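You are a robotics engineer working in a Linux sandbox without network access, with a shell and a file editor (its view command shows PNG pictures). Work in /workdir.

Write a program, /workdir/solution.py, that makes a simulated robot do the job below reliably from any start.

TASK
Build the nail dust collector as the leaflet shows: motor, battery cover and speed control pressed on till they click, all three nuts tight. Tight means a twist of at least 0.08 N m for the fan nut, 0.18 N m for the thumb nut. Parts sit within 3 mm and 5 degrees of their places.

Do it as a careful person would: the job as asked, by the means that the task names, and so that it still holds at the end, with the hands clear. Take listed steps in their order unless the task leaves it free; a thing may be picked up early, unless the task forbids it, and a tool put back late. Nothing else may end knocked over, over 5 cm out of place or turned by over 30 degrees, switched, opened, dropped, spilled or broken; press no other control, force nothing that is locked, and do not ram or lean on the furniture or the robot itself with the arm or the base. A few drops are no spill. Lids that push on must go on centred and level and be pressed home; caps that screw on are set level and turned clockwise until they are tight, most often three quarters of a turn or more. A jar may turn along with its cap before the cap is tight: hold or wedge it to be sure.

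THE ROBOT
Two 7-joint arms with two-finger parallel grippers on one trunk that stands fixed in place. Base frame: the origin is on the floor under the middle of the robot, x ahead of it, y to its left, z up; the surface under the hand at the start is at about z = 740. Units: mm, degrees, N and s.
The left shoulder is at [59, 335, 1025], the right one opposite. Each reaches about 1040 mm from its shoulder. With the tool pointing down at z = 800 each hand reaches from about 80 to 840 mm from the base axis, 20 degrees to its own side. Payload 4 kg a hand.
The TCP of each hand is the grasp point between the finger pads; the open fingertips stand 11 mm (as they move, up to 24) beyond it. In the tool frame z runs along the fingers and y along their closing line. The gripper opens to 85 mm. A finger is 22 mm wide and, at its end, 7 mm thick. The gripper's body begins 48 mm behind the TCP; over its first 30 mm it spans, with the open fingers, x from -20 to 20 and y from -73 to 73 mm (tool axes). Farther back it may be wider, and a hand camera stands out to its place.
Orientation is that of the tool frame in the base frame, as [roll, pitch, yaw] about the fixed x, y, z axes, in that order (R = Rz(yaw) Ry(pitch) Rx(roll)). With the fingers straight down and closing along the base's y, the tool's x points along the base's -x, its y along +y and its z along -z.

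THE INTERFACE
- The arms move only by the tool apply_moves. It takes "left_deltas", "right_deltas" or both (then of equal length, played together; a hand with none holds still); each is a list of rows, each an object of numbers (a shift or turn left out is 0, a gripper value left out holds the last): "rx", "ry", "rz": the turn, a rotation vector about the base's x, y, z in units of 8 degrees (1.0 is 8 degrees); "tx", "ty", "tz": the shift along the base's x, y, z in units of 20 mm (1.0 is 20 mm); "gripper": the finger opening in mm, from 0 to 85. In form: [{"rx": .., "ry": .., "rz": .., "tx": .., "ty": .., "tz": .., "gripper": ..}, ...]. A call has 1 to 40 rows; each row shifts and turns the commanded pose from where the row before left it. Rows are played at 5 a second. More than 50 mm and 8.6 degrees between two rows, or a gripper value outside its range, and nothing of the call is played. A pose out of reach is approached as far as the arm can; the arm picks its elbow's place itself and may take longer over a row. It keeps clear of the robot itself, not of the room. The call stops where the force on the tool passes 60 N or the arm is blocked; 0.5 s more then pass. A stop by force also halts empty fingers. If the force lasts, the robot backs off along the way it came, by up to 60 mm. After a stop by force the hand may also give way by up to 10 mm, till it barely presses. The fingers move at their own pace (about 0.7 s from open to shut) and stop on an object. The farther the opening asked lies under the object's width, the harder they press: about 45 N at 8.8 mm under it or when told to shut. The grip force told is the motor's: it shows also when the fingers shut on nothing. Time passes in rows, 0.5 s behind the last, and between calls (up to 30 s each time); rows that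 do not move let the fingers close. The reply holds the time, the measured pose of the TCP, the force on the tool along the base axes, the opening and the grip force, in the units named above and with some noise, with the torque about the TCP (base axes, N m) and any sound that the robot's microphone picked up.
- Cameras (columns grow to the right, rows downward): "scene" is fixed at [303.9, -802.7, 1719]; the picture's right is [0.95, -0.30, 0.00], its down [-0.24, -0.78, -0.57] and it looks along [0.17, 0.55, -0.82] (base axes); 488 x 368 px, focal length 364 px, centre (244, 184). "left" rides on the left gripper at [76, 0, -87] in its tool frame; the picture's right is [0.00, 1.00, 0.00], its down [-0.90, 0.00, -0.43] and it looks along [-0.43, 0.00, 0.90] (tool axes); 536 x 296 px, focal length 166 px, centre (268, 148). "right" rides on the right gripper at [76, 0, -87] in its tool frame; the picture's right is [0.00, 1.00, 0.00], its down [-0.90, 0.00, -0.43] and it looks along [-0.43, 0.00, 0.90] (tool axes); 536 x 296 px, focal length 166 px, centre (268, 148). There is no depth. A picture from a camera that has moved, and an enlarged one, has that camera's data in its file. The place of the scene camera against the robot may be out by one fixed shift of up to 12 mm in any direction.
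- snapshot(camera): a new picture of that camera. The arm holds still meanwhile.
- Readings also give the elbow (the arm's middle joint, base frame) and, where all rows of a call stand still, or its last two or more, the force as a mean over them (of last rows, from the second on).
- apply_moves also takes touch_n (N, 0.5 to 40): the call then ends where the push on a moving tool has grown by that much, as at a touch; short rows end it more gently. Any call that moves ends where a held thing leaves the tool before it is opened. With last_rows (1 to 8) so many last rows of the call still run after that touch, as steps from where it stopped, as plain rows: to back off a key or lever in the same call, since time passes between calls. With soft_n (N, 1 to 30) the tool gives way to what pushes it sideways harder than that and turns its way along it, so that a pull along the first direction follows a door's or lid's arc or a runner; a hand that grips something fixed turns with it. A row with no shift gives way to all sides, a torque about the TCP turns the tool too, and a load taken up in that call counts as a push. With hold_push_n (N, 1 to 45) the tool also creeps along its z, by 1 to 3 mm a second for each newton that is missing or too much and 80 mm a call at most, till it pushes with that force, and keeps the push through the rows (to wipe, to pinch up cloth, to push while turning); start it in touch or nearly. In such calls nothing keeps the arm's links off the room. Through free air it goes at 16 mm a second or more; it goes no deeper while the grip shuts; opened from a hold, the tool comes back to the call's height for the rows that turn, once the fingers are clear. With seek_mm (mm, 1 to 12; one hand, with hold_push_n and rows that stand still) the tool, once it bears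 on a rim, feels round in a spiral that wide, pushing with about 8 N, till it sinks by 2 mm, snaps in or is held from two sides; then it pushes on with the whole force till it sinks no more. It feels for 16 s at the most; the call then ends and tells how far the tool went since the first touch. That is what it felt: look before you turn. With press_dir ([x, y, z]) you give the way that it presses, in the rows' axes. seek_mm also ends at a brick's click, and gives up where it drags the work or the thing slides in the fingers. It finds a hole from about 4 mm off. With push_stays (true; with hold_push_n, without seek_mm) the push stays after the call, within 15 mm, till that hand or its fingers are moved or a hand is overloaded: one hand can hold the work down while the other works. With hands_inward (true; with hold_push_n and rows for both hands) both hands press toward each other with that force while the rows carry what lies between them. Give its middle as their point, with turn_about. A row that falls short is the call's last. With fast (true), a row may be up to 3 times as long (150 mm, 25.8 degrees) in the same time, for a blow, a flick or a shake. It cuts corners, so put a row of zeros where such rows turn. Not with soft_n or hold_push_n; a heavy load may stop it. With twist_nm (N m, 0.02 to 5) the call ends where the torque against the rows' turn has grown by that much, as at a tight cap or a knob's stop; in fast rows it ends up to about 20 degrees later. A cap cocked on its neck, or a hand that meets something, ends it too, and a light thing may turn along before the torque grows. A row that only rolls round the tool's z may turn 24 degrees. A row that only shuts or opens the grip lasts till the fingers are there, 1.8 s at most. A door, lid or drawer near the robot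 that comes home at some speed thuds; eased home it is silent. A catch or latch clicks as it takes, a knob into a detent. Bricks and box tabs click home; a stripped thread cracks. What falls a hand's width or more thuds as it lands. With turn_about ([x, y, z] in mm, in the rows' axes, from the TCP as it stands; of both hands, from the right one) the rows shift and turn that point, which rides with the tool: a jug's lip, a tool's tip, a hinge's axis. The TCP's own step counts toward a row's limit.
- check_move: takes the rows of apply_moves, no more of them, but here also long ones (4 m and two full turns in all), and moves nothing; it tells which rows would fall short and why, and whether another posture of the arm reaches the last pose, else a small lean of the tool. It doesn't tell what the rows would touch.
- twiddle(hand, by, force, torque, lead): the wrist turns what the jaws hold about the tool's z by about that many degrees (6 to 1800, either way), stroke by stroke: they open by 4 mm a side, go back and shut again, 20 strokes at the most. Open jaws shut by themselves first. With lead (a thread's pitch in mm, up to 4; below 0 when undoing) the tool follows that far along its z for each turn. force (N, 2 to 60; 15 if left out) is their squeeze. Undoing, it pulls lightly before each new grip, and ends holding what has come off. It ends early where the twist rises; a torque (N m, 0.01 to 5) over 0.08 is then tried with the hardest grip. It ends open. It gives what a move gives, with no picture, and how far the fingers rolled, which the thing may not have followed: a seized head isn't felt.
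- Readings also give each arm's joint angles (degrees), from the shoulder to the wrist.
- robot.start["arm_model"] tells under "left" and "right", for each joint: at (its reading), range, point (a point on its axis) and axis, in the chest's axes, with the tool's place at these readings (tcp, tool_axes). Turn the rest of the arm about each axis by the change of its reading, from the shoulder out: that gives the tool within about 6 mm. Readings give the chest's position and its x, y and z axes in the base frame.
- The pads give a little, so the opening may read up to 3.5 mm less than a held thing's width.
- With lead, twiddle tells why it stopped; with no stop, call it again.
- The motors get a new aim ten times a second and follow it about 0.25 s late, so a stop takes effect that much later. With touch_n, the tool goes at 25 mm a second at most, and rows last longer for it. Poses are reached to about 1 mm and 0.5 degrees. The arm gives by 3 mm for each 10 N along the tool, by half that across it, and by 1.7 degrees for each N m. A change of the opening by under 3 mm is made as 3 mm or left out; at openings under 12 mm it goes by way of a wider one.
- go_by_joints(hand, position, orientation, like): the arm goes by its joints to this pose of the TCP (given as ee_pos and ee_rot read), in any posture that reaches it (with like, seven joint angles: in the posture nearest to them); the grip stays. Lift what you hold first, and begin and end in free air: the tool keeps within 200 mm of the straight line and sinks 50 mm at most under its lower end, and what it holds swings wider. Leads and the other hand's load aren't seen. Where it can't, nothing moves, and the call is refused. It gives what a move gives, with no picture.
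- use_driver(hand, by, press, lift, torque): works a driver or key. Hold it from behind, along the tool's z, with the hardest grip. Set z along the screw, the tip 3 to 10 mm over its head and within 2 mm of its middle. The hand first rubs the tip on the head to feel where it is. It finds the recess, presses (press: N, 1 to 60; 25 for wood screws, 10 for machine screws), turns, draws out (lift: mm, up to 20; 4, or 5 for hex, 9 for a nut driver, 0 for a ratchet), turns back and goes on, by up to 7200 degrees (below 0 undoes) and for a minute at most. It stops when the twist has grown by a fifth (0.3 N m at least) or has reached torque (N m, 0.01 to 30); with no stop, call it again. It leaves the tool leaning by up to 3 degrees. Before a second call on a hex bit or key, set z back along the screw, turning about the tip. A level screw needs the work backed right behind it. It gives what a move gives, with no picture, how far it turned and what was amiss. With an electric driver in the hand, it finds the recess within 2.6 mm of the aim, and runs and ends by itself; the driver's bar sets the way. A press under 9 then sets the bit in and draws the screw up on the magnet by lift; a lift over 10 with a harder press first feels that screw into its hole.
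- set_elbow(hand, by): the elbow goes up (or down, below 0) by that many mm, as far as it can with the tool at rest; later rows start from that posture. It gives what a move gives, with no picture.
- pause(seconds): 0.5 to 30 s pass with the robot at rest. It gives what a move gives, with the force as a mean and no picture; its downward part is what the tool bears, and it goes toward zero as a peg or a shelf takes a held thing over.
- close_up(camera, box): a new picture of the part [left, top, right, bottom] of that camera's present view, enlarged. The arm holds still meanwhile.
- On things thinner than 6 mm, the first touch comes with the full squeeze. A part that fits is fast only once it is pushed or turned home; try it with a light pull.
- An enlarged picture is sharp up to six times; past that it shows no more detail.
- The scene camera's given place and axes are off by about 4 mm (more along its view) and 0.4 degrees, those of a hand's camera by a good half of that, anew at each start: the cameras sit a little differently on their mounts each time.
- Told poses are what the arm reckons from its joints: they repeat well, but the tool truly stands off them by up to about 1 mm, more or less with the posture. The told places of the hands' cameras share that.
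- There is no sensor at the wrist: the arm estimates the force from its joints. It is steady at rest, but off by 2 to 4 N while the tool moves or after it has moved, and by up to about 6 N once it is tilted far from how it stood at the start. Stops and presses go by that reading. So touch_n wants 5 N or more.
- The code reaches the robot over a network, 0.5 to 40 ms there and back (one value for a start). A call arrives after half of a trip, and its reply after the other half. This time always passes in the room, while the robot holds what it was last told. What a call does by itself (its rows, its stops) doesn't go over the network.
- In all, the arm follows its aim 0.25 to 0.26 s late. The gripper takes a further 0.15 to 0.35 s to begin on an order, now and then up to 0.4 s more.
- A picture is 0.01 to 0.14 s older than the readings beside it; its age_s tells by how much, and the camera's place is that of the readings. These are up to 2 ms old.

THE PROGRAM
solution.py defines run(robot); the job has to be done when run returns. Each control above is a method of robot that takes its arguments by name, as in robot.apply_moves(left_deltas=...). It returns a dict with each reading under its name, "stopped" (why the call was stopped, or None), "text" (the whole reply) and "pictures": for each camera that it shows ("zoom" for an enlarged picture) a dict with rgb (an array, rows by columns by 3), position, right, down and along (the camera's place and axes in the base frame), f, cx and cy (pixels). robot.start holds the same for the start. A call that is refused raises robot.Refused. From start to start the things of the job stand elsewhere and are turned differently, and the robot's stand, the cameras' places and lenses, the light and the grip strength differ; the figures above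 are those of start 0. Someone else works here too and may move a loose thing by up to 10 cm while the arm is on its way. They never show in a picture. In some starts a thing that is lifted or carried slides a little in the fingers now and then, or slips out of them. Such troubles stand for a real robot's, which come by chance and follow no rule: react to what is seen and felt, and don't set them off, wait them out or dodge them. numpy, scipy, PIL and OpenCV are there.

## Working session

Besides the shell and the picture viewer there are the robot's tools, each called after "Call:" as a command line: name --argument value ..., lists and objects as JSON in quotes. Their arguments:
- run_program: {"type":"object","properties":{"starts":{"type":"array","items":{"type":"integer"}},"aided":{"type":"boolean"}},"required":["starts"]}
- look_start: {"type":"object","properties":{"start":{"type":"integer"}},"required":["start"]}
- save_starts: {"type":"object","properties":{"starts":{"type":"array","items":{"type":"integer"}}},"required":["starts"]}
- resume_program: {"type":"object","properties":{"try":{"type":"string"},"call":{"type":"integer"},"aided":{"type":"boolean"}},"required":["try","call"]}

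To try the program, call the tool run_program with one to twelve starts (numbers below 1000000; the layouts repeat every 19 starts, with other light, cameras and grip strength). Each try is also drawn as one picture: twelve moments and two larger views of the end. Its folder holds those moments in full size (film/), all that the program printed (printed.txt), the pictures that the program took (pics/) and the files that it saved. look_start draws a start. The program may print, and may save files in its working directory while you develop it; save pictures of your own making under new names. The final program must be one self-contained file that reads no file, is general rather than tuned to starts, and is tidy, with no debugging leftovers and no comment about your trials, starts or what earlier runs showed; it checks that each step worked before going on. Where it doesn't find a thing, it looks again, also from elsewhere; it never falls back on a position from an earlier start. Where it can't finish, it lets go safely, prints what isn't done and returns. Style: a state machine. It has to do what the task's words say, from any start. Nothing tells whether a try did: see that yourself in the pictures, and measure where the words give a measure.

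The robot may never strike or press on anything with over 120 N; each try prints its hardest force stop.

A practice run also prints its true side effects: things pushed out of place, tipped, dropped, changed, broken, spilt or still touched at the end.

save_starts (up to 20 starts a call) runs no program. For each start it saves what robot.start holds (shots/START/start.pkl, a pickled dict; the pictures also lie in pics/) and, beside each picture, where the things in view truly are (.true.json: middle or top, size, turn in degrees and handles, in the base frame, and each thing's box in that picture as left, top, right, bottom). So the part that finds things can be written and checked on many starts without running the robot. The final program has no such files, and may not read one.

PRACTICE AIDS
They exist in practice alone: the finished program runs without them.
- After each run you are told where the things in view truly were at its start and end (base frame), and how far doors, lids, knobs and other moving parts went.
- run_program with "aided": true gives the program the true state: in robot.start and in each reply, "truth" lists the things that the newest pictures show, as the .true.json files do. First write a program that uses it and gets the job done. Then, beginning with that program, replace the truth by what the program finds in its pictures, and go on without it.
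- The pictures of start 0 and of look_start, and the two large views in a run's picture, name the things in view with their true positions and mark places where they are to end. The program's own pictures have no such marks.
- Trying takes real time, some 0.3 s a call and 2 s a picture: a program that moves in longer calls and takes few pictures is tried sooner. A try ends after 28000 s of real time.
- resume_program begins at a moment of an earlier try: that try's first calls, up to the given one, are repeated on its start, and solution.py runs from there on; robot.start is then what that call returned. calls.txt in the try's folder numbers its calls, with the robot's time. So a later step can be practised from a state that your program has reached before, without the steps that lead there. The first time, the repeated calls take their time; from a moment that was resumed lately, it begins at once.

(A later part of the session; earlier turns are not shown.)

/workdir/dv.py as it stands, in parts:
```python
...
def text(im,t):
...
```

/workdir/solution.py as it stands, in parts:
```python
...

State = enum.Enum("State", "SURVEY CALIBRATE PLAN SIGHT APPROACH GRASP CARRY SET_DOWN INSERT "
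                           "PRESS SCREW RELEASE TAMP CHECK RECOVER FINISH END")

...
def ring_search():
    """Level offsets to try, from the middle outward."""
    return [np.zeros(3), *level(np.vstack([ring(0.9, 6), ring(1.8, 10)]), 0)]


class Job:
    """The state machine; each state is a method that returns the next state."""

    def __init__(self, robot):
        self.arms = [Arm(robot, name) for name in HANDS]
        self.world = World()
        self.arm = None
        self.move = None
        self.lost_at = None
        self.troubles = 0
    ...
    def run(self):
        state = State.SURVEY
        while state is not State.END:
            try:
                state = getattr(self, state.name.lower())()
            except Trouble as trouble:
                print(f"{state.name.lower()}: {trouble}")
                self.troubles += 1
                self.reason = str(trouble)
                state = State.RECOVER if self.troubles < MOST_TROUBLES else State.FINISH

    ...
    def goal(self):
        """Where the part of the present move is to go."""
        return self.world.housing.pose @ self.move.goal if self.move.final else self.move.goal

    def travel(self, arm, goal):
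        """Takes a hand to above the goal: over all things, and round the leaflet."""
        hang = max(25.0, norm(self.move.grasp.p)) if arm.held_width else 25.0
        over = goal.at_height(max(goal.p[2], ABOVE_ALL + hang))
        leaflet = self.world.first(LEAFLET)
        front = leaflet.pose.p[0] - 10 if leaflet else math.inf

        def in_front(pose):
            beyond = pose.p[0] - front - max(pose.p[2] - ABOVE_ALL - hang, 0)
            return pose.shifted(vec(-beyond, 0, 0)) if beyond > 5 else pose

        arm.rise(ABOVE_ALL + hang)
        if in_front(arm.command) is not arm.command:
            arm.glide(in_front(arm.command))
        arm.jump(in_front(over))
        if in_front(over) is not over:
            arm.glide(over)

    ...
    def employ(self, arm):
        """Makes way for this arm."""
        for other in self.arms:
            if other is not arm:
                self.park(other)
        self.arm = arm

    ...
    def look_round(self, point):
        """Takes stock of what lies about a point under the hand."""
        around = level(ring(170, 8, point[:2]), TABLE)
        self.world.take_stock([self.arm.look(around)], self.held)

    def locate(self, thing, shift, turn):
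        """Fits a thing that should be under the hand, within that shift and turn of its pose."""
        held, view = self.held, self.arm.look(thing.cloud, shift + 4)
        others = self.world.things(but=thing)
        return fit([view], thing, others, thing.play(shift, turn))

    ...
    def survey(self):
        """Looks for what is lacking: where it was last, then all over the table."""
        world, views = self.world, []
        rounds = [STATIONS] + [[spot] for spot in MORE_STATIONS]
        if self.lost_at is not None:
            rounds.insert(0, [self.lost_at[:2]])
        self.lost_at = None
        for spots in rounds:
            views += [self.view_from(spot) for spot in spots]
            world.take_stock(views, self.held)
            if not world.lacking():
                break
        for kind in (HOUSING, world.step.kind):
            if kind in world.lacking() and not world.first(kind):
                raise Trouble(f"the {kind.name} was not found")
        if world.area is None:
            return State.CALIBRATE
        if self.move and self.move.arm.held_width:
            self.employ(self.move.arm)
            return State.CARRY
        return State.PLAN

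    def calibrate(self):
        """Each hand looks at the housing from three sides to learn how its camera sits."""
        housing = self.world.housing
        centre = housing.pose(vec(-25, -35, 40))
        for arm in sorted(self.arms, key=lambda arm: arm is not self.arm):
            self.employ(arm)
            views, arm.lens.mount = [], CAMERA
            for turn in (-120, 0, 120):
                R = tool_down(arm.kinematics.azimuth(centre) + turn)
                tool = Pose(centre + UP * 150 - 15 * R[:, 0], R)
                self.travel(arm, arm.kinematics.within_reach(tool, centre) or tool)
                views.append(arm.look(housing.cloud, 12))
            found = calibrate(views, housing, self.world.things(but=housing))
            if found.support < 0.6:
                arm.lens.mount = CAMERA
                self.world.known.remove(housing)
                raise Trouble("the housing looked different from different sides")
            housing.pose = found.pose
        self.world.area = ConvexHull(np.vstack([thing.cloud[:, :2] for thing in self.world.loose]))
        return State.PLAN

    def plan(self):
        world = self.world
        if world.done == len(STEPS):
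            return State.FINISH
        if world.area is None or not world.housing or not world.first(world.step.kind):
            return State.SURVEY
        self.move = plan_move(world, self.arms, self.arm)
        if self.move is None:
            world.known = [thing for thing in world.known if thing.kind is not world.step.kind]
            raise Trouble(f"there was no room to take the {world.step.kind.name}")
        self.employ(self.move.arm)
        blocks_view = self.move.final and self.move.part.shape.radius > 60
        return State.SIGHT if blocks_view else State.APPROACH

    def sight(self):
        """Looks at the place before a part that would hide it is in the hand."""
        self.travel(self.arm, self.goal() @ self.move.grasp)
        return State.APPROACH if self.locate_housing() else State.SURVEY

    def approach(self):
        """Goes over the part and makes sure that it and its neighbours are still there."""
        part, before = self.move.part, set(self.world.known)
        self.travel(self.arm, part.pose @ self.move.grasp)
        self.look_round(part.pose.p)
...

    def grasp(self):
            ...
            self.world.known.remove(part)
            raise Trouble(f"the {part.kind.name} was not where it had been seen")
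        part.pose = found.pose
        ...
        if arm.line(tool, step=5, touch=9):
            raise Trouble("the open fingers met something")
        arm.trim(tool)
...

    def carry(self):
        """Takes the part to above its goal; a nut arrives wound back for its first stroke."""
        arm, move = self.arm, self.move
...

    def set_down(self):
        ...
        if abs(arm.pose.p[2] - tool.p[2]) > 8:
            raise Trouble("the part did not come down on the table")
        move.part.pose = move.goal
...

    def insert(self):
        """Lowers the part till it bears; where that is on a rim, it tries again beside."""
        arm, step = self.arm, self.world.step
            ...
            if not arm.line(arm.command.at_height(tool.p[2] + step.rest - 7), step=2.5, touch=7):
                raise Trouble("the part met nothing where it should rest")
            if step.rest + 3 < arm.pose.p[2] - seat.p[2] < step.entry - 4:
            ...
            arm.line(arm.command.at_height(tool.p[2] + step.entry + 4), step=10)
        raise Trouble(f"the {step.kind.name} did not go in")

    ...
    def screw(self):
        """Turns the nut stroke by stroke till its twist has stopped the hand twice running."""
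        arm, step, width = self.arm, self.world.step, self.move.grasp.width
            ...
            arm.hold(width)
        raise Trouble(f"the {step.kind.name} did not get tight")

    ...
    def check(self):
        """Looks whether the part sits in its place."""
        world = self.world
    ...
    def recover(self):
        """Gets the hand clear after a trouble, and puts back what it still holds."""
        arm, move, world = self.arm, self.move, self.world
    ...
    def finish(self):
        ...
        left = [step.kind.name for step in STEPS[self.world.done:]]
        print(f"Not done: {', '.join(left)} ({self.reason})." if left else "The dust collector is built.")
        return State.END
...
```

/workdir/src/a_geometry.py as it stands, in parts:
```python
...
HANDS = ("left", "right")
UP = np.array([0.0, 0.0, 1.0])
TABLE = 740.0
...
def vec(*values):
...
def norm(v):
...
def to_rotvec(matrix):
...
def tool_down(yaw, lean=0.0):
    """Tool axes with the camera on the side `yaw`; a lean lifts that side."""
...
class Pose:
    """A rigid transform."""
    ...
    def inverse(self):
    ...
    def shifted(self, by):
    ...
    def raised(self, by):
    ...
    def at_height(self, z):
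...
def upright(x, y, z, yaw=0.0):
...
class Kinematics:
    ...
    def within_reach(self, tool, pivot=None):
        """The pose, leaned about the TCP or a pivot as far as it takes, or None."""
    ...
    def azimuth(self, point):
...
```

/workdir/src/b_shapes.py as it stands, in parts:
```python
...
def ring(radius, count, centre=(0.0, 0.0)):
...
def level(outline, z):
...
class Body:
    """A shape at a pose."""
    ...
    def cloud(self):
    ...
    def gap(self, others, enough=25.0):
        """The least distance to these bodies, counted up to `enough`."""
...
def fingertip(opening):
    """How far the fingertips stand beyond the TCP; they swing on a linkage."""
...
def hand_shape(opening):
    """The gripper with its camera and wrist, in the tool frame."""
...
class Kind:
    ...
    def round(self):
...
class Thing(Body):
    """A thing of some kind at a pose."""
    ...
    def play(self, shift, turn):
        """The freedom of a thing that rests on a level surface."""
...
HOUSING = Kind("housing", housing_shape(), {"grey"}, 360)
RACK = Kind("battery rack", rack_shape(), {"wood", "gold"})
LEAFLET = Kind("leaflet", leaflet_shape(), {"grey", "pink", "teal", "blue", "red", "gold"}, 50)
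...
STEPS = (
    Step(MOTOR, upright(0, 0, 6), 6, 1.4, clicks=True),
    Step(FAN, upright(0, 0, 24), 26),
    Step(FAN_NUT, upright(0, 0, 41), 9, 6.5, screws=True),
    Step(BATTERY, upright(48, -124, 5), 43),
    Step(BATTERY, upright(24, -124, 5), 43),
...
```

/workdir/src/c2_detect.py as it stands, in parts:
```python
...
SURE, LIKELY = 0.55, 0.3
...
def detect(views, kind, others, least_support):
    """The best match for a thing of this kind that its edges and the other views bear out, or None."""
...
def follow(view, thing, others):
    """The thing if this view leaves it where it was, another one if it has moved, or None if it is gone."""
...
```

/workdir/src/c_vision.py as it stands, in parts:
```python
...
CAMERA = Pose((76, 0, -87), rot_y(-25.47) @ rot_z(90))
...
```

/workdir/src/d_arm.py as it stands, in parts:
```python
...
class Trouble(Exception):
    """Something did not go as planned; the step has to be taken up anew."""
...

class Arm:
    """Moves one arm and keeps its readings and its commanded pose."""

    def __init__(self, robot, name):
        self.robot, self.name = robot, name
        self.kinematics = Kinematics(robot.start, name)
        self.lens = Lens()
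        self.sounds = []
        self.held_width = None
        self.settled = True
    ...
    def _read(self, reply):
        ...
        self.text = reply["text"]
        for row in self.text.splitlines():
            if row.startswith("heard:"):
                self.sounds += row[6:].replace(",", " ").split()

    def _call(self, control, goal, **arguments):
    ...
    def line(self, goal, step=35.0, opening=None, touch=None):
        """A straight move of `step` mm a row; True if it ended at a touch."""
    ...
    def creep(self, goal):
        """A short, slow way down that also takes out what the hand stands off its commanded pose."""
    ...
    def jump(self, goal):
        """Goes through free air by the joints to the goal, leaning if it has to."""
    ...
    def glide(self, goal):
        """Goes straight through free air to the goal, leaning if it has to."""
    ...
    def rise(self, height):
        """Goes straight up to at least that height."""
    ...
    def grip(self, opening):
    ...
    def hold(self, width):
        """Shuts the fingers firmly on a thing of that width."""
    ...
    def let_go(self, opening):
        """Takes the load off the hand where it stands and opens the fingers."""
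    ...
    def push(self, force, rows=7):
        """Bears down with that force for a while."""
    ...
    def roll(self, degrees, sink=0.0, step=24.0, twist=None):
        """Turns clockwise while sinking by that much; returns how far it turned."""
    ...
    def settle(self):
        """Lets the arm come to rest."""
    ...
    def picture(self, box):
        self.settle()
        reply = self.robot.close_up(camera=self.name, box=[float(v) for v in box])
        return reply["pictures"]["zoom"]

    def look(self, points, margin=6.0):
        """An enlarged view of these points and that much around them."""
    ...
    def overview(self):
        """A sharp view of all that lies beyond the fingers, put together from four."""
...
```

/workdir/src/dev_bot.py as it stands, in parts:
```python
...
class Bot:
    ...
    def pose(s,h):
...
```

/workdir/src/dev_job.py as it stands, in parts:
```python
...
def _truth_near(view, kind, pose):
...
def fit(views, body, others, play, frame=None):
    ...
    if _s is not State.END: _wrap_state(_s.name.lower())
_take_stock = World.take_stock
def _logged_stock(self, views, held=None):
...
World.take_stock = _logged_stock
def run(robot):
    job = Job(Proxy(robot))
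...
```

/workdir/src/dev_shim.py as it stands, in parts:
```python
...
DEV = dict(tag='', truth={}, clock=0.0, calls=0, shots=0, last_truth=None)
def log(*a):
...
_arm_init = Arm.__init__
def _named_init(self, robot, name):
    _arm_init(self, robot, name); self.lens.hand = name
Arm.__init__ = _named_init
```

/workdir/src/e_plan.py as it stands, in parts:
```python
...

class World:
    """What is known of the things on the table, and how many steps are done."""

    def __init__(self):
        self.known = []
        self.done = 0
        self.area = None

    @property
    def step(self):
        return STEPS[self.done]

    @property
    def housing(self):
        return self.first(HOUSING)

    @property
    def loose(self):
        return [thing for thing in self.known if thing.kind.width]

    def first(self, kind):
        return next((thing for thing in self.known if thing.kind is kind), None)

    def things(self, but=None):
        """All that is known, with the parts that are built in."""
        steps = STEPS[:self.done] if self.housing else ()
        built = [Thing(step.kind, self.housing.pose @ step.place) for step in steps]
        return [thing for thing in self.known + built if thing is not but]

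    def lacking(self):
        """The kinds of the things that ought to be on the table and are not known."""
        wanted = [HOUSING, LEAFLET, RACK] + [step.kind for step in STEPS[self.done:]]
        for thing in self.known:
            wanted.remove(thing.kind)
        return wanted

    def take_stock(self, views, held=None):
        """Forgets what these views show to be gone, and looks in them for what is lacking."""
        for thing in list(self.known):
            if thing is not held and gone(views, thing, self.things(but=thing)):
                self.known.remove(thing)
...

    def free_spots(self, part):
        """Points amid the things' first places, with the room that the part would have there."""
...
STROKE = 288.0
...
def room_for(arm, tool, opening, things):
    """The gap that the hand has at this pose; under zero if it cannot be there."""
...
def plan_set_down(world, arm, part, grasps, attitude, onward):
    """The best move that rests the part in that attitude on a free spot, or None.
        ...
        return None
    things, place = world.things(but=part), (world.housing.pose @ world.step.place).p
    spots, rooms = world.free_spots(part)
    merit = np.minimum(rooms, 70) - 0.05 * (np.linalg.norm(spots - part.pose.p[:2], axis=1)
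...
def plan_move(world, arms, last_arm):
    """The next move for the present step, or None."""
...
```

```bash
cd /workdir
python3 - <<'E'
p='src/e_plan.py'; s=open(p).read()
old=s[s.index("class World:"):s.index("    def free_spots")]
new='''class World:
    """What is known of the things on the table, and how many steps are done."""

    def __init__(self):
        self.known = []
        self.missed = []
        self.lost_at = None
        self.done = 0
        self.calibrated = False
        self.area = None

    @property
    def step(self):
        return STEPS[self.done]

    @property
    def housing(self):
        return self.first(HOUSING)

    @property
    def loose(self):
        return [thing for thing in self.known if thing.kind.width]

    def first(self, kind):
        return next((thing for thing in self.known if thing.kind is kind), None)

    def things(self, but=None):
        """All that is known, with the parts that are built in."""
        steps = STEPS[:self.done] if self.housing else ()
        built = [Thing(step.kind, self.housing.pose @ step.place) for step in steps]
        return [thing for thing in self.known + built if thing is not but]

    def lacking(self):
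        """The kinds of the things that ought to be on the table and are not known, the largest first."""
        parts = [RACK] + [step.kind for step in STEPS[self.done:]] if self.calibrated else []
        wanted = [HOUSING, LEAFLET] + sorted(parts, key=lambda kind: -kind.shape.radius)
        for thing in self.known:
            wanted.remove(thing.kind)
        return wanted

    def lose(self, thing):
        """Notes that a thing is not where it was thought to be."""
        if thing in self.known:
            self.known.remove(thing)
            self.missed.append(thing)
            self.lost_at = thing.pose.p

    def review(self, view, held=None):
        """Follows up the known things in a new view."""
        for thing in list(self.known):
            now = thing if thing is held else follow(view, thing, self.things(but=thing))
            if now is not thing:
                self.lose(thing)
                self.known += [now] if now else []

    def discover(self, views, least_support):
        """Looks in these views for what is lacking; where a thing was missed, only a sure match counts."""
        for kind in self.lacking():
            doubtful = [thing for thing in self.missed if thing.kind is kind and least_support < SURE]
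            found = detect(views, kind, self.things() + doubtful, least_support)
            self.known += [found.thing] if found else []
        if not self.lacking():
            self.lost_at = None

'''
s=s.replace(old,new)
s=s.replace('''    things, place = world.things(but=part), (world.housing.pose @ world.step.place).p
''','''    things, place = world.things(but=part), (world.housing or part).pose.p
''')
open(p,'w').write(s)

p='src/d_arm.py'; s=open(p).read()
s=s.replace('''class Arm:
    """Moves one arm and keeps its readings and its commanded pose."""

    def __init__(self, robot, name):
        self.robot, self.name = robot, name
''','''class Ear:
    """Follows by their sounds whether the catches hold."""

    def __init__(self):
        self.latched = True

    def listen(self, text):
        for row in text.splitlines():
            for word in row.replace(",", " ").split() if row.startswith("heard:") else ():
                self.latched = {"snap": True, "pop": False}.get(word, self.latched)


class Arm:
    """Moves one arm and keeps its readings and its commanded pose."""

    def __init__(self, robot, name, ear):
        self.robot, self.name, self.ear = robot, name, ear
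''')
s=s.replace("        self.sounds = []\n","")
s=s.replace('''        for row in self.text.splitlines():
            if row.startswith("heard:"):
                self.sounds += row[6:].replace(",", " ").split()
''','''        self.ear.listen(self.text)
''')
s=s.replace('''        reply = self.robot.close_up(camera=self.name, box=[float(v) for v in box])
''','''        reply = self.robot.close_up(camera=self.name, box=[float(v) for v in box])
        self.ear.listen(reply["text"])
''')
open(p,'w').write(s)
p='src/dev_shim.py'; s=open(p).read()
s=s.replace("def _named_init(self, robot, name):\n    _arm_init(self, robot, name);","def _named_init(self, robot, name, ear):\n    _arm_init(self, robot, name, ear);")
open(p,'w').write(s)
E
cat > src/f_job.py <<'E'


# ----------------------------------------------------------------------------
# The job
# ----------------------------------------------------------------------------

State = enum.Enum("State", "SURVEY CALIBRATE PLAN SIGHT APPROACH GRASP CARRY SET_DOWN INSERT "
                           "PRESS SCREW RELEASE TAMP CHECK RECOVER FINISH END")

ABOVE_ALL = TABLE + 132
SURVEY_HEIGHT = TABLE + 430
STATIONS = ((420, 250), (730, 200), (730, -400), (420, -400))
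MORE_STATIONS = ((600, -620), (330, -80), (760, -100), (600, 420), (840, -420), (300, -600), (840, 200))
MOST_TRIES = 24


def ring_search():
    """Level offsets to try, from the middle outward."""
    return [np.zeros(3), *level(np.vstack([ring(0.9, 6), ring(1.8, 10)]), 0)]


class Job:
    """The state machine; each state is a method that returns the next state."""

    def __init__(self, robot):
        self.ear = Ear()
        self.arms = [Arm(robot, name, self.ear) for name in HANDS]
        self.arm = self.arms[0]
        self.world = World()
        self.views = []
        self.move = None
        self.first_seat = None
        self.tries = 0
        self.reason = "too many tries"

    def run(self):
        state = State.SURVEY
        while state is not State.END and self.tries < MOST_TRIES + 12:
            try:
                state = getattr(self, state.name.lower())()
            except Trouble as trouble:
                print(f"{state.name.lower()}: {trouble}")
                self.tries += 1
                self.reason, state = str(trouble), State.RECOVER
        left = [step.kind.name for step in STEPS[self.world.done:]]
        print(f"Not done: {', '.join(left)} ({self.reason})." if left else "The dust collector is built.")

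    # Moving about ------------------------------------------------------------

    def held(self):
        """The part in the hand, brought to its present pose, or None."""
        if not self.arm.held_width:
            return None
        self.move.part.pose = self.arm.pose @ self.move.grasp.inverse()
        return self.move.part

    def goal(self):
        """Where the part of the present move is to go."""
        return self.world.housing.pose @ self.move.goal if self.move.final else self.move.goal

    def travel(self, arm, goal):
        """Takes a hand to above the goal: over all things, and round the leaflet."""
        hang = max(25.0, norm(self.move.grasp.p)) if arm.held_width else 25.0
        over = goal.at_height(max(goal.p[2], ABOVE_ALL + hang))
        leaflet = self.world.first(LEAFLET)
        front = leaflet.pose.p[0] - 10 if leaflet else math.inf

        def in_front(pose):
            beyond = pose.p[0] - front - max(pose.p[2] - ABOVE_ALL - hang, 0)
            return pose.shifted(vec(-beyond, 0, 0)) if beyond > 5 else pose

        arm.rise(ABOVE_ALL + hang)
        if in_front(arm.command) is not arm.command:
            arm.glide(in_front(arm.command))
        arm.jump(in_front(over))
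        if in_front(over) is not over:
            arm.glide(over)

    def park(self, arm):
        berth = Pose((300, math.copysign(480, arm.kinematics.shoulder[1]), TABLE + 260), tool_down(0))
        if norm(arm.command.p - berth.p) > 20:
            self.travel(arm, berth)

    def employ(self, arm):
        """Makes way for this arm."""
        for other in self.arms:
            if other is not arm:
                self.park(other)
        self.arm = arm

    def put_back(self):
        """Changes the present move to one that sets the part down on a free spot."""
        move = self.move
        attitude = upright(0, 0, TABLE) if move.final else Pose(UP * move.goal.p[2], move.goal.R)
        instead = plan_set_down(self.world, self.arm, self.held(), [(0.0, move.grasp)], attitude, lambda pose: 0.0)
        if instead is None:
            raise Trouble(f"there was no room to set the {move.part.kind.name} down")
        self.move = instead
        return State.CARRY

    def press_home(self):
        """Bears down ever harder till the catch takes."""
        arm = self.arm
        for force in (20, 32, 45):
            if not self.ear.latched:
                arm.push(force)
        for _ in range(4):
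            if not self.ear.latched and arm.force < 52:
                arm.line(arm.command.raised(-1.5))
                arm.settle()
        arm.push(3)
        if not self.ear.latched:
            raise Trouble(f"there was no click under the {self.world.step.kind.name}")

    # Looking -----------------------------------------------------------------

    def view_from(self, spot):
        """Takes a view of the table from high above a spot, by the nearer hand."""
        self.employ(min(self.arms, key=lambda arm: norm(arm.kinematics.shoulder[:2] - spot)))
        R = tool_down(0, 11)
        self.travel(self.arm, Pose(vec(*spot, SURVEY_HEIGHT) - R @ CAMERA.p, R))
        self.views.append(self.arm.overview())
        if self.world.calibrated:
            self.world.review(self.views[-1])

    def look_round(self, point):
        """Takes stock of what lies about a point under the hand."""
        view = self.arm.look(level(ring(170, 8, point[:2]), TABLE))
        self.world.review(view, self.held())
        self.world.discover([view], SURE)

    def locate(self, thing, shift, turn):
        """Fits a thing that should be under the hand, within that shift and turn of its pose."""
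        view = self.arm.look(thing.cloud, shift + 4)
        self.held()
        return fit([view], thing, self.world.things(but=thing), thing.play(shift, turn))

    def locate_housing(self):
        """Makes sure of the housing's pose from above it."""
        housing = self.world.housing
        found = self.locate(housing, 8, 3)
        if found.support > 0.5 and (found.seen > 0.3 or norm(found.pose.p - housing.pose.p) > 2.5):
            housing.pose = found.pose
        elif found.support <= 0.5 and found.seen > 0.15:
            self.world.lose(housing)
            raise Trouble("the housing was not where it had been")

    def seat_in_hand(self):
        """The pose in the tool frame at which the held part is seen."""
        self.arm.settle()
        part, tool = self.held(), self.arm.pose
        view = self.arm.look(part.cloud[np.linalg.norm(part.cloud - tool.p, axis=1) < 95], 10)
        return tool.inverse() @ fit([view], part, [], (6, 0.6, 6, 0, 12, 0), tool).pose

    def has_slid(self):
        """Whether the part sits otherwise in the fingers than at first; the grasp is then corrected."""
        seat, grasp = self.seat_in_hand(), self.move.grasp
        slide = seat @ self.first_seat.inverse()
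        if norm(slide.p) < 3 and norm(to_rotvec(slide.R)) < 5:
            return False
        corrected = grasp @ slide.inverse()
        grasp.p, grasp.R, self.first_seat = corrected.p, corrected.R, seat
        return True

    # States ------------------------------------------------------------------

    def survey(self):
        """Looks for what is lacking: where it was last, then all over the table."""
        world, self.views = self.world, []
        needed = (HOUSING, world.step.kind) if world.calibrated else (HOUSING,)
        if world.calibrated and world.lost_at is not None:
            self.view_from(world.lost_at[:2])
            world.discover(self.views, SURE)
            if not world.lacking():
                return State.PLAN
        for spots in [STATIONS] + [[spot] for spot in MORE_STATIONS]:
            for spot in spots:
                self.view_from(spot)
            world.discover(self.views, SURE)
            world.discover(self.views, LIKELY)
            world.lost_at = None
            if all(map(world.first, needed)):
                return State.PLAN if world.calibrated else State.CALIBRATE
        kind = next(kind for kind in needed if not world.first(kind))
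        world.known, world.missed = [], []
        self.tries += MOST_TRIES // 2
        raise Trouble(f"the {kind.name} was not found")

    def calibrate(self):
        """Each hand looks at the housing from three sides to learn how its camera sits."""
        world, housing = self.world, self.world.housing
        centre = housing.pose(vec(-25, -35, 40))
        for arm in sorted(self.arms, key=lambda arm: arm is not self.arm):
            self.employ(arm)
            views, arm.lens.mount = [], CAMERA
            for turn in (-120, 0, 120):
                R = tool_down(arm.kinematics.azimuth(centre) + turn)
                tool = Pose(centre + UP * 150 - 15 * R[:, 0], R)
                self.travel(arm, arm.kinematics.within_reach(tool, centre) or tool)
                views.append(arm.look(housing.cloud, 16))
            found = calibrate(views, housing, world.things(but=housing))
            if found.support < 0.55:
                arm.lens.mount = CAMERA
                world.lose(housing)
                raise Trouble("the housing looked different from different sides")
            housing.pose = found.pose
        world.calibrated = True
        world.discover(self.views, SURE)
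        world.area = ConvexHull(np.vstack([t.cloud[:, :2] for t in world.known if t.kind is not LEAFLET]))
        world.discover(self.views, LIKELY)
        return State.PLAN

    def plan(self):
        """Chooses the next move for the present step."""
        world, self.move = self.world, None
        self.tries += 1
        if world.done == len(STEPS) or self.tries > MOST_TRIES:
            return State.FINISH
        if world.lost_at is not None or not (world.calibrated and world.housing and world.first(world.step.kind)):
            return State.SURVEY
        self.move = plan_move(world, self.arms, self.arm)
        if self.move is None:
            world.lose(world.first(world.step.kind))
            raise Trouble(f"there was no room to take the {world.step.kind.name}")
        self.employ(self.move.arm)
        blocks_view = self.move.final and self.move.part.shape.radius > 60
        return State.SIGHT if blocks_view else State.APPROACH

    def sight(self):
        """Looks at the place before a part that would hide it is in the hand."""
        self.travel(self.arm, self.goal() @ self.move.grasp)
        self.locate_housing()
        return State.APPROACH

    def approach(self):
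        """Goes over the part and makes sure that it and its neighbours are still there."""
        part, before = self.move.part, set(self.world.known)
        self.travel(self.arm, part.pose @ self.move.grasp)
        self.look_round(part.pose.p)
        return State.GRASP if set(self.world.known) == before else State.PLAN

    def grasp(self):
        """Looks closely at the part and at what stands near the fingers' way, and takes it."""
        world, arm, part, grasp = self.world, self.arm, self.move.part, self.move.grasp
        hand = Body(hand_shape(grasp.opening), part.pose @ grasp)
        clear = part.top + 8 - hand.bottom
        arm.line(hand.pose.raised(clear + 15), step=25, opening=grasp.opening)
        for thing in [t for t in world.loose if t is not part and hand.gap([t]) < 8] + [part]:
            found = self.locate(thing, 6, 7)
            if found.support > 0.35:
                thing.pose = found.pose
            elif thing is part:
                world.lose(part)
                raise Trouble(f"the {part.kind.name} was not where it had been seen")
        tool = part.pose @ grasp
        if room_for(arm, tool, grasp.opening, world.things(but=part)) < 0.5:
            return State.PLAN
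        arm.line(tool.raised(clear), step=10)
        if arm.line(tool, step=5, touch=9):
            raise Trouble("the open fingers met something")
        arm.hold(grasp.width)
        grasp.p = grasp(tool.inverse()(arm.pose.p) * vec(1, 0, 1))
        self.first_seat = self.seat_in_hand()
        arm.line(arm.command.raised(clear), step=12)
        return State.CARRY

    def carry(self):
        """Takes the part to above its goal; a nut arrives wound back for its first stroke."""
        world, arm, move = self.world, self.arm, self.move
        wind = STROKE / 2 if move.final and world.step.screws else 0.0
        self.travel(arm, self.goal() @ upright(0, 0, 0, -wind) @ move.grasp)
        if wind:
            arm.roll(-wind)
        if move.final:
            self.locate_housing()
            return State.INSERT
        self.look_round(move.goal.p)
        hand = Body(hand_shape(move.grasp.opening), move.goal @ move.grasp)
        if min(body.gap(world.things(but=move.part)) for body in (hand, Body(move.part.shape, move.goal))) < 2:
            raise Trouble("the spot on the table was taken")
        return State.SET_DOWN

    def set_down(self):
        """Stands the part on the table by feel and lets go of it."""
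        arm, move = self.arm, self.move
        arm.line((move.goal @ move.grasp).raised(70), step=25)
        arm.line((move.goal @ move.grasp).raised(22), step=15)
        self.has_slid()
        tool = move.goal @ move.grasp
        arm.creep(tool.raised(10))
        arm.line(arm.command.raised(-18), step=2, touch=6)
        if abs(arm.pose.p[2] - tool.p[2]) > 6:
            raise Trouble("the part did not come down on the table")
        arm.let_go(move.grasp.opening)
        move.part.pose = move.goal
        arm.line(arm.command.raised(70), step=12)
        return State.PLAN

    def insert(self):
        """Lowers the part till it bears; where that is on a rim, it tries again beside."""
        arm, step = self.arm, self.world.step
        seat = self.goal() @ self.move.grasp
        arm.line(seat.raised(step.entry + 12), step=20)
        if self.has_slid():
            print(f"the {step.kind.name} has slid in the fingers")
            return self.put_back()
        self.ear.latched &= not step.clicks
        for offset in ring_search():
            tool = seat.shifted(offset)
            arm.creep(tool.raised(step.entry + 7))
            arm.creep(tool.raised(step.entry + 3))
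            if step.sinks:
                arm.line(arm.command.raised(-3), step=2, touch=6)
                return State.RELEASE
            if not arm.line(arm.command.at_height(tool.p[2] + step.rest - 7), step=2.5, touch=7):
                raise Trouble("the part met nothing where it should rest")
            if step.rest + 3 < arm.pose.p[2] - seat.p[2] < step.entry - 4:
                arm.push(14)
            if arm.pose.p[2] - seat.p[2] < step.rest + min(3, (step.entry - step.rest) / 2):
                return State.PRESS if step.clicks else State.SCREW if step.screws else State.RELEASE
            arm.line(arm.command.at_height(tool.p[2] + step.entry + 11), step=10)
        raise Trouble(f"the {step.kind.name} did not go in")

    def press(self):
        self.press_home()
        return State.RELEASE

    def screw(self):
        """Turns the nut stroke by stroke till its twist has stopped the hand twice running."""
        arm, step, width = self.arm, self.world.step, self.move.grasp.width
        start, turned, stops = arm.command.at_height(arm.pose.p[2]), 0.0, 0

        def height():
            return start.p[2] - min(turned / 360, step.rest)

        while turned < (step.rest + 3) * 360:
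            brisk = turned < (step.rest - 2.3) * 360
            arm.line(start.at_height(height() - 1.5))
            went = arm.roll(STROKE, STROKE / 360, *((24, 0.45) if brisk else (8, 0.28)))
            turned += went
            stops = 0 if not arm.stopped else stops + 1 if went < 40 else 1
            if stops >= (2 if turned > (step.rest - 1.2) * 360 else 4):
                return State.RELEASE
            arm.let_go(width + 8)
            arm.roll(-went, arm.command.p[2] - height())
            arm.line(start.at_height(height()))
            arm.hold(width)
            if not self.ear.latched:
                self.press_home()
        raise Trouble(f"the {step.kind.name} did not get tight")

    def release(self):
        """Lets go of the part in its place and draws the fingers off it."""
        arm, step, part = self.arm, self.world.step, self.move.part
        if arm.force > 9:
            arm.push(3)
        arm.let_go(self.move.grasp.opening - 6 * (not step.sinks))
        part.pose = self.goal()
        arm.line(arm.command.at_height(part.top + 40), step=10)
        return State.TAMP if step.sinks or not self.ear.latched else State.CHECK

    def tamp(self):
        """Presses on the part with shut fingers till it is down and latched."""
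        arm = self.arm
        top = self.move.part.top + fingertip(0)
        arm.grip(0)
        arm.line(arm.command.at_height(top - 6), step=2.5, touch=6)
        if not self.ear.latched:
            self.press_home()
        elif arm.pose.p[2] > top + 2:
            arm.push(15)
        high = arm.pose.p[2] - top
        arm.line(arm.command.at_height(top + 25), step=10)
        arm.grip(60)
        if high > 3:
            raise Trouble(f"the {self.world.step.kind.name} did not go down")
        return State.CHECK

    def check(self):
        """Looks whether the part sits in its place."""
        world, part = self.world, self.move.part
        self.arm.rise(ABOVE_ALL + 25)
        self.locate_housing()
        part.pose = self.goal()
        found = self.locate(part, 5, 8)
        if found.support < 0.3:
            raise Trouble(f"the {part.kind.name} was not seen in its place")
        print(f"the {part.kind.name} is in")
        world.known.remove(part)
        world.done += 1
        self.tries = 0
        return State.PLAN

    def recover(self):
        """Gets the hand clear after a trouble, and puts back what it still holds."""
        arm, move = self.arm, self.move
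        if arm.held_width and self.tries > MOST_TRIES + 6:
            arm.line(arm.command.at_height(TABLE), step=5, touch=6)
            arm.let_go(move.grasp.opening)
        if arm.held_width and arm.pose.p[2] < ABOVE_ALL and arm.line(arm.command.raised(45), step=5, touch=10):
            arm.let_go(move.grasp.opening - 6)
        if arm.held_width:
            return self.put_back()
        if move:
            self.move = None
            self.world.lose(move.part)
            arm.grip(max(arm.opening, move.grasp.opening - 6))
        arm.rise(ABOVE_ALL + 25)
        return State.PLAN

    def finish(self):
        for arm in self.arms:
            self.park(arm)
        return State.END


def run(robot):
    Job(robot).run()
E
python3 - <<'E'
p='/workdir/src/dev_job.py'; s=open(p).read()
old=s[s.index("_take_stock = World.take_stock"):s.index("def run(robot):")]
new='''def _logged(name):
    fn = getattr(World, name)
    def logged(self, views, arg=None):
        before = list(self.known); t0 = _time.process_time(); DEV['quiet'] = True
        V = views if isinstance(views, list) else [views]; lack = self.lacking()
        if name == 'review' or lack:
            with open('stock.pks', 'ab') as o:
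                pickle.dump(dict(what=name, views=[v.n for v in V], done=self.done, known=[(x.kind.name, x.pose.p, x.pose.R) for x in self.known], arg=self.known.index(arg) if isinstance(arg, Thing) else arg, tag=DEV['tag']), o)
        fn(self, views, arg); DEV['quiet'] = False
        def told(t):
            tr, mid = None, None
            c = [_truth_near(v, t.kind, t.pose) for v in V]; c = [(norm((vec(*a['centre']) - m)[:2]), a['tilt']) for a, m in c if a]
            return '%s(%.0f,%.0f,t%.0f|%s)' % (t.kind.name, *t.pose.p[:2], t.pose.tilt, 'e%.0f t%d' % min(c) if c else '-')
        gone, new = [told(t) for t in before if t not in self.known], [told(t) for t in self.known if t not in before]
        if name == 'review' or lack:
            log('  ' + name.upper(), '' if name == 'review' else arg, ['v%d' % v.n for v in V], *(['GONE'] + gone if gone else []), *(['NEW'] + new if new else []), *(['LACK'] + [k.name for k in self.lacking()] if self.lacking() else []), 'cpu %.1f' % (_time.process_time() - t0))
    setattr(World, name, logged)
_logged('review'); _logged('discover')
_has_slid = Job.has_slid
def _logged_slid(self):
    first = self.first_seat; seats = []; fn = self.seat_in_hand
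    self.seat_in_hand = lambda: seats.append(fn()) or seats[-1]
    try: out = _has_slid(self)
    finally: del self.seat_in_hand
    d = seats[0] @ first.inverse()
    log('  SLIDE', self.move.part.kind.name, out, d.p.round(2).tolist(), to_rotvec(d.R).round(1).tolist()); return out
Job.has_slid = _logged_slid
'''
s=s.replace(old,new); open(p,'w').write(s)
E
./build.sh dev
```

```text
1888 solution.py
```

Call:
run_program --starts '[1,2,6,7,10,11]' --aided true

```text
start 1: the program ran to its end; ended at 599 s after 388 calls; force stops 0; side effects: none; picture: runs/023_start1/film.png
truly, at the start (base frame, mm): fan wheel middle [425.0, 405.0, 748.0], turned -82.0 degrees; battery middle [719.0, 70.0, 772.0], turned -153.0 degrees; battery middle [711.0, -77.0, 772.0], turned -80.0 degrees; battery middle [792.0, -299.0, 772.0], turned -118.0 degrees; pleated filter middle [503.0, -155.0, 752.0], turned -76.0 degrees; pleated filter middle [438.0, -274.0, 752.0], turned -109.0 degrees; top grille middle [651.0, 314.0, 748.0], turned -175.0 degrees; wrist pad middle [561.0, -433.0, 755.0], turned 177.0 degrees; fan motor middle [550.0, 464.0, 758.0], turned 37.0 degrees; fan nut middle [423.0, 43.0, 746.0], turned 26.0 degrees; battery cover middle [723.0, -283.0, 756.0], turned -31.0 degrees; speed control middle [441.0, 244.0, 748.0], turned 53.0 degrees; thumb nut middle [435.0, 301.0, 746.0], turned 27.0 degrees; thumb nut middle [373.0, -89.0, 746.0], turned -9.0 degrees; collector housing middle [565.0, 49.0, 788.0], turned -90.0 degrees; battery rack middle [655.0, -160.0, 751.0], turned -90.0 degrees
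truly, at the end (base frame, mm): fan wheel middle [589.0, 84.0, 773.0], turned 139.0 degrees; battery middle [719.0, 70.0, 772.0], turned -153.0 degrees; battery middle [711.0, -77.0, 772.0], turned -80.0 degrees; battery middle [792.0, -299.0, 772.0], turned -118.0 degrees; pleated filter middle [503.0, -155.0, 752.0], turned -76.0 degrees; pleated filter middle [438.0, -274.0, 752.0], turned -109.0 degrees; top grille middle [651.0, 314.0, 748.0], turned -175.0 degrees; wrist pad middle [561.0, -433.0, 755.0], turned 177.0 degrees; fan motor middle [590.0, 84.0, 768.0], turned -130.0 degrees; fan nut middle [590.0, 84.0, 788.0], turned -91.0 degrees; battery cover middle [723.0, -283.0, 756.0], turned -31.0 degrees; speed control middle [441.0, 244.0, 748.0], turned 53.0 degrees; thumb nut middle [435.0, 301.0, 746.0], turned 27.0 degrees; thumb nut middle [373.0, -89.0, 746.0], turned -9.0 degrees
grasp: the fan motor was not where it had been seen
the fan motor is in
the fan wheel is in
screw: a move was refused: row 1 steps farther than a row can; nothing moved
survey: the fan nut was not found
survey: the fan nut was not found
Not done: fan nut, battery, battery, battery, battery cover, speed control, filter, filter, grille, thumb nut, thumb nut, wrist pad (the fan nut was not found).

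start 2: the program ran to its end; ended at 582 s after 320 calls; force stops 0; side effects: none; picture: runs/023_start2/film.png
truly, at the start (base frame, mm): fan wheel middle [317.0, 454.0, 748.0], turned 98.0 degrees; battery middle [618.0, 143.0, 772.0], turned 164.0 degrees; battery middle [490.0, -115.0, 772.0], turned -91.0 degrees; battery middle [614.0, -171.0, 772.0], turned 54.0 degrees; pleated filter middle [368.0, -154.0, 752.0], turned -103.0 degrees; pleated filter middle [325.0, -284.0, 752.0], turned -110.0 degrees; top grille middle [585.0, 348.0, 748.0], turned 89.0 degrees; wrist pad middle [550.0, -374.0, 755.0], turned 118.0 degrees; fan motor middle [454.0, 439.0, 758.0], turned 15.0 degrees; fan nut middle [410.0, 208.0, 746.0], turned -77.0 degrees; battery cover middle [430.0, -384.0, 756.0], turned -89.0 degrees; speed control middle [263.0, -38.0, 748.0], turned 142.0 degrees; thumb nut middle [288.0, 124.0, 746.0], turned -83.0 degrees; thumb nut middle [304.0, 37.0, 746.0], turned -141.0 degrees; collector housing middle [465.0, 49.0, 788.0], turned -90.0 degrees; battery rack middle [555.0, -160.0, 751.0], turned -90.0 degrees
truly, at the end (base frame, mm): fan wheel middle [317.0, 454.0, 748.0], turned 98.0 degrees; battery middle [618.0, 143.0, 772.0], turned 164.0 degrees; battery middle [490.0, -115.0, 772.0], turned -91.0 degrees; battery middle [614.0, -171.0, 772.0], turned 54.0 degrees; pleated filter middle [368.0, -154.0, 752.0], turned -103.0 degrees; pleated filter middle [325.0, -284.0, 752.0], turned -110.0 degrees; top grille middle [585.0, 348.0, 748.0], turned 89.0 degrees; wrist pad middle [550.0, -374.0, 755.0], turned 118.0 degrees; fan motor middle [490.0, 84.0, 769.0], turned -14.0 degrees; fan nut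 middle [410.0, 208.0, 746.0], turned -77.0 degrees; battery cover middle [430.0, -384.0, 756.0], turned -89.0 degrees; speed control middle [263.0, -38.0, 748.0], turned 142.0 degrees; thumb nut middle [288.0, 124.0, 746.0], turned -83.0 degrees; thumb nut middle [304.0, 37.0, 746.0], turned -141.0 degrees
set_down: the part did not come down on the table
set_down: the part did not come down on the table
set_down: the part did not come down on the table
set_down: the part did not come down on the table
set_down: the part did not come down on the table
press: there was no click under the fan motor
survey: the fan motor was not found
grasp: the fan motor was not where it had been seen
Not done: fan motor, fan wheel, fan nut, battery, battery, battery, battery cover, speed control, filter, filter, grille, thumb nut, thumb nut, wrist pad (the fan motor was not where it had been seen).

start 6: the program ran to its end; ended at 1387 s after 1026 calls; force stops 27, the hardest at 81 N; side effects: none; picture: runs/023_start6/film.png
truly, at the start (base frame, mm): fan wheel middle [387.0, 280.0, 748.0], turned -136.0 degrees; battery middle [615.0, -491.0, 772.0], turned 0.0 degrees; battery middle [432.0, -164.0, 772.0], turned 101.0 degrees; battery middle [694.0, -124.0, 772.0], turned -7.0 degrees; pleated filter middle [538.0, -293.0, 752.0], turned -86.0 degrees; pleated filter middle [360.0, -333.0, 752.0], turned 176.0 degrees; top grille middle [604.0, 158.0, 748.0], turned -163.0 degrees; wrist pad middle [428.0, -498.0, 755.0], turned 38.0 degrees; fan motor middle [435.0, 108.0, 758.0], turned -139.0 degrees; fan nut middle [360.0, 27.0, 746.0], turned -4.0 degrees; battery cover middle [739.0, -561.0, 756.0], turned -136.0 degrees; speed control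 middle [367.0, 149.0, 748.0], turned 50.0 degrees; thumb nut middle [391.0, -102.0, 746.0], turned -158.0 degrees; thumb nut middle [433.0, -352.0, 746.0], turned -40.0 degrees; collector housing middle [565.0, -101.0, 788.0], turned -90.0 degrees; battery rack middle [655.0, -310.0, 751.0], turned -90.0 degrees
truly, at the end (base frame, mm): fan wheel middle [592.0, -66.0, 772.0], turned 166.0 degrees; battery middle [640.0, -190.0, 777.0], turned 28.0 degrees; battery middle [591.0, -189.0, 777.0], turned -162.0 degrees; battery middle [615.0, -190.0, 777.0], turned -9.0 degrees; pleated filter middle [591.0, -31.0, 809.0], turned -90.0 degrees; pleated filter middle [592.0, -101.0, 808.0], turned -90.0 degrees; top grille middle [572.0, -28.0, 840.0], turned 150.0 degrees; wrist pad middle [428.0, -498.0, 755.0], turned 38.0 degrees; fan motor middle [591.0, -66.0, 768.0], turned 68.0 degrees; fan nut middle [591.0, -66.0, 787.0], turned 99.0 degrees; battery cover middle [615.0, -190.0, 799.0], turned -90.0 degrees; speed control middle [544.0, -190.0, 790.0], turned -7.0 degrees; thumb nut middle [391.0, -102.0, 746.0], turned -158.0 degrees; thumb nut middle [433.0, -352.0, 746.0], turned -40.0 degrees
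grasp: the part slipped out of the fingers
set_down: the part did not come down on the table
set_down: the part did not come down on the table
set_down: the part did not come down on the table
set_down: the part did not come down on the table
the fan motor is in
the fan wheel is in
the fan nut is in
the battery is in
carry: the part slipped out of the fingers
the battery is in
plan: there was no room to take the battery
grasp: the part slipped out of the fingers
the battery is in
the battery cover is in
the speed control has slid in the fingers
the speed control is in
the filter is in
the filter is in
insert: the grille did not go in
carry: the housing was not where it had been
set_down: the hand ran into something
set_down: the hand ran into something
set_down: the hand ran into something
set_down: the hand ran into something
set_down: the hand ran into something
set_down: the hand ran into something
set_down: the hand ran into something
set_down: the hand ran into something
set_down: the hand ran into something
set_down: the hand ran into something
set_down: the hand ran into something
set_down: the hand ran into something
set_down: the hand ran into something
set_down: the hand ran into something
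set_down: the hand ran into something
set_down: the hand ran into something
set_down: the hand ran into something
set_down: the hand ran into something
set_down: the hand ran into something
set_down: the hand ran into something
set_down: the hand ran into something
set_down: the hand ran into something
set_down: the hand ran into something
set_down: the hand ran into something
set_down: the hand ran into something
set_down: the hand ran into something
set_down: the hand ran into something
Not done: grille, thumb nut, thumb nut, wrist pad (the hand ran into something).

start 7: the program ran to its end; ended at 894 s after 658 calls; force stops 0; side effects: none; picture: runs/023_start7/film.png
truly, at the start (base frame, mm): fan wheel middle [457.0, 352.0, 748.0], turned 109.0 degrees; battery middle [703.0, -149.0, 772.0], turned -11.0 degrees; battery middle [756.0, -105.0, 772.0], turned 128.0 degrees; battery middle [579.0, -367.0, 772.0], turned -47.0 degrees; pleated filter middle [490.0, -181.0, 752.0], turned -94.0 degrees; pleated filter middle [465.0, -300.0, 752.0], turned -84.0 degrees; top grille middle [654.0, 312.0, 748.0], turned 0.0 degrees; wrist pad middle [807.0, -372.0, 755.0], turned 27.0 degrees; fan motor middle [450.0, 223.0, 758.0], turned 46.0 degrees; fan nut middle [407.0, 124.0, 746.0], turned -34.0 degrees; battery cover middle [598.0, -293.0, 756.0], turned -178.0 degrees; speed control middle [392.0, -91.0, 748.0], turned -140.0 degrees; thumb nut middle [390.0, 59.0, 746.0], turned -113.0 degrees; thumb nut middle [450.0, -375.0, 746.0], turned 52.0 degrees; collector housing middle [565.0, -1.0, 788.0], turned -90.0 degrees; battery rack middle [655.0, -210.0, 751.0], turned -90.0 degrees
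truly, at the end (base frame, mm): fan wheel middle [457.0, 352.0, 748.0], turned 109.0 degrees; battery middle [703.0, -149.0, 772.0], turned -11.0 degrees; battery middle [756.0, -105.0, 772.0], turned 128.0 degrees; battery middle [579.0, -367.0, 772.0], turned -47.0 degrees; pleated filter middle [490.0, -181.0, 752.0], turned -94.0 degrees; pleated filter middle [465.0, -300.0, 752.0], turned -84.0 degrees; top grille middle [654.0, 312.0, 748.0], turned 0.0 degrees; wrist pad middle [807.0, -372.0, 755.0], turned 27.0 degrees; fan motor middle [500.0, 200.0, 762.0], turned -34.0 degrees; fan nut middle [407.0, 124.0, 746.0], turned -34.0 degrees; battery cover middle [598.0, -293.0, 756.0], turned -178.0 degrees; speed control middle [392.0, -91.0, 748.0], turned -140.0 degrees; thumb nut middle [390.0, 59.0, 746.0], turned -113.0 degrees; thumb nut middle [450.0, -375.0, 746.0], turned 52.0 degrees
press: there was no click under the fan motor
press: there was no click under the fan motor
press: there was no click under the fan motor
press: there was no click under the fan motor
press: there was no click under the fan motor
press: there was no click under the fan motor
press: there was no click under the fan motor
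press: there was no click under the fan motor
press: there was no click under the fan motor
press: there was no click under the fan motor
press: there was no click under the fan motor
press: there was no click under the fan motor
Not done: fan motor, fan wheel, fan nut, battery, battery, battery, battery cover, speed control, filter, filter, grille, thumb nut, thumb nut, wrist pad (there was no click under the fan motor).

start 10: the program ran to its end; ended at 839 s after 583 calls; force stops 0; side effects: none; picture: runs/023_start10/film.png
truly, at the start (base frame, mm): fan wheel middle [359.0, 191.0, 748.0], turned -157.0 degrees; battery middle [679.0, -313.0, 772.0], turned 179.0 degrees; battery middle [443.0, -527.0, 772.0], turned -154.0 degrees; battery middle [684.0, -189.0, 772.0], turned -107.0 degrees; pleated filter middle [476.0, -351.0, 752.0], turned -98.0 degrees; pleated filter middle [392.0, -452.0, 752.0], turned 96.0 degrees; top grille middle [578.0, 126.0, 748.0], turned -54.0 degrees; wrist pad middle [552.0, -549.0, 755.0], turned -99.0 degrees; fan motor middle [336.0, -28.0, 758.0], turned -132.0 degrees; fan nut middle [352.0, -122.0, 746.0], turned -51.0 degrees; battery cover middle [641.0, -555.0, 756.0], turned -170.0 degrees; speed control middle [325.0, -184.0, 748.0], turned -155.0 degrees; thumb nut middle [411.0, 16.0, 746.0], turned -145.0 degrees; thumb nut middle [322.0, -306.0, 746.0], turned 111.0 degrees; collector housing middle [515.0, -151.0, 788.0], turned -90.0 degrees; battery rack middle [605.0, -360.0, 751.0], turned -90.0 degrees
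truly, at the end (base frame, mm): fan wheel middle [359.0, 191.0, 748.0], turned -157.0 degrees; battery middle [679.0, -313.0, 772.0], turned 179.0 degrees; battery middle [443.0, -527.0, 772.0], turned -154.0 degrees; battery middle [684.0, -189.0, 772.0], turned -107.0 degrees; pleated filter middle [476.0, -351.0, 752.0], turned -98.0 degrees; pleated filter middle [392.0, -452.0, 752.0], turned 96.0 degrees; top grille middle [578.0, 126.0, 748.0], turned -54.0 degrees; wrist pad middle [552.0, -549.0, 755.0], turned -99.0 degrees; fan motor middle [539.0, -114.0, 769.0], turned -5.0 degrees; fan nut middle [352.0, -122.0, 746.0], turned -51.0 degrees; battery cover middle [641.0, -555.0, 756.0], turned -170.0 degrees; speed control middle [325.0, -184.0, 748.0], turned -155.0 degrees; thumb nut middle [411.0, 16.0, 746.0], turned -145.0 degrees; thumb nut middle [322.0, -306.0, 746.0], turned 111.0 degrees; battery rack middle [605.0, -360.0, 751.0], turned -90.0 degrees; dust collector leaflet middle [840.0, -137.0, 873.0], turned -93.0 degrees
set_down: the part did not come down on the table
set_down: the part did not come down on the table
set_down: the part did not come down on the table
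set_down: the part did not come down on the table
set_down: the part did not come down on the table
press: there was no click under the fan motor
press: there was no click under the fan motor
press: there was no click under the fan motor
press: there was no click under the fan motor
press: there was no click under the fan motor
press: there was no click under the fan motor
press: there was no click under the fan motor
grasp: the fan motor was not where it had been seen
survey: the fan motor was not found
Not done: fan motor, fan wheel, fan nut, battery, battery, battery, battery cover, speed control, filter, filter, grille, thumb nut, thumb nut, wrist pad (the fan motor was not found).

start 11: the program ran to its end; ended at 196 s after 110 calls; force stops 0; side effects: none; picture: runs/023_start11/film.png
truly, at the start (base frame, mm): fan wheel middle [433.0, 377.0, 748.0], turned -6.0 degrees; battery middle [361.0, -156.0, 772.0], turned 139.0 degrees; battery middle [589.0, -340.0, 772.0], turned 47.0 degrees; battery middle [709.0, -218.0, 772.0], turned 20.0 degrees; pleated filter middle [528.0, -202.0, 752.0], turned -83.0 degrees; pleated filter middle [486.0, -319.0, 752.0], turned -73.0 degrees; top grille middle [629.0, 248.0, 748.0], turned -31.0 degrees; wrist pad middle [508.0, -489.0, 755.0], turned 131.0 degrees; fan motor middle [417.0, 160.0, 758.0], turned -18.0 degrees; fan nut middle [380.0, 223.0, 746.0], turned 145.0 degrees; battery cover middle [690.0, -364.0, 756.0], turned 43.0 degrees; speed control middle [408.0, -57.0, 748.0], turned 0.0 degrees; thumb nut middle [401.0, 54.0, 746.0], turned -131.0 degrees; thumb nut middle [350.0, 163.0, 746.0], turned -31.0 degrees; collector housing middle [565.0, -1.0, 788.0],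 turned -90.0 degrees
truly, at the end (base frame, mm): fan wheel middle [433.0, 377.0, 748.0], turned -6.0 degrees; battery middle [361.0, -156.0, 772.0], turned 139.0 degrees; battery middle [589.0, -340.0, 772.0], turned 47.0 degrees; battery middle [709.0, -218.0, 772.0], turned 20.0 degrees; pleated filter middle [528.0, -202.0, 752.0], turned -83.0 degrees; pleated filter middle [486.0, -319.0, 752.0], turned -73.0 degrees; top grille middle [629.0, 248.0, 748.0], turned -31.0 degrees; wrist pad middle [508.0, -489.0, 755.0], turned 131.0 degrees; fan motor middle [435.0, 226.0, 758.0], turned -85.0 degrees; fan nut middle [380.0, 223.0, 746.0], turned 145.0 degrees; battery cover middle [690.0, -364.0, 756.0], turned 43.0 degrees; speed control middle [408.0, -57.0, 748.0], turned 0.0 degrees; thumb nut middle [401.0, 54.0, 746.0], turned -131.0 degrees; thumb nut middle [350.0, 163.0, 746.0], turned -31.0 degrees
grasp: the fan motor was not where it had been seen
carry: a move was refused: it found no way there; nothing moved
carry: a move was refused: it found no way there; nothing moved
carry: a move was refused: it found no way there; nothing moved
carry: a move was refused: it found no way there; nothing moved
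carry: a move was refused: it found no way there; nothing moved
carry: a move was refused: it found no way there; nothing moved
carry: a move was refused: it found no way there; nothing moved
carry: a move was refused: it found no way there; nothing moved
carry: a move was refused: it found no way there; nothing moved
carry: a move was refused: it found no way there; nothing moved
carry: a move was refused: it found no way there; nothing moved
carry: a move was refused: it found no way there; nothing moved
carry: a move was refused: it found no way there; nothing moved
carry: a move was refused: it found no way there; nothing moved
carry: a move was refused: it found no way there; nothing moved
carry: a move was refused: it found no way there; nothing moved
carry: a move was refused: it found no way there; nothing moved
carry: a move was refused: it found no way there; nothing moved
carry: a move was refused: it found no way there; nothing moved
carry: a move was refused: it found no way there; nothing moved
carry: a move was refused: it found no way there; nothing moved
carry: a move was refused: it found no way there; nothing moved
carry: a move was refused: it found no way there; nothing moved
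carry: a move was refused: it found no way there; nothing moved
carry: a move was refused: it found no way there; nothing moved
carry: a move was refused: it found no way there; nothing moved
carry: a move was refused: it found no way there; nothing moved
Not done: fan motor, fan wheel, fan nut, battery, battery, battery, battery cover, speed control, filter, filter, grille, thumb nut, thumb nut, wrist pad (a move was refused: it found no way there; nothing moved).
```

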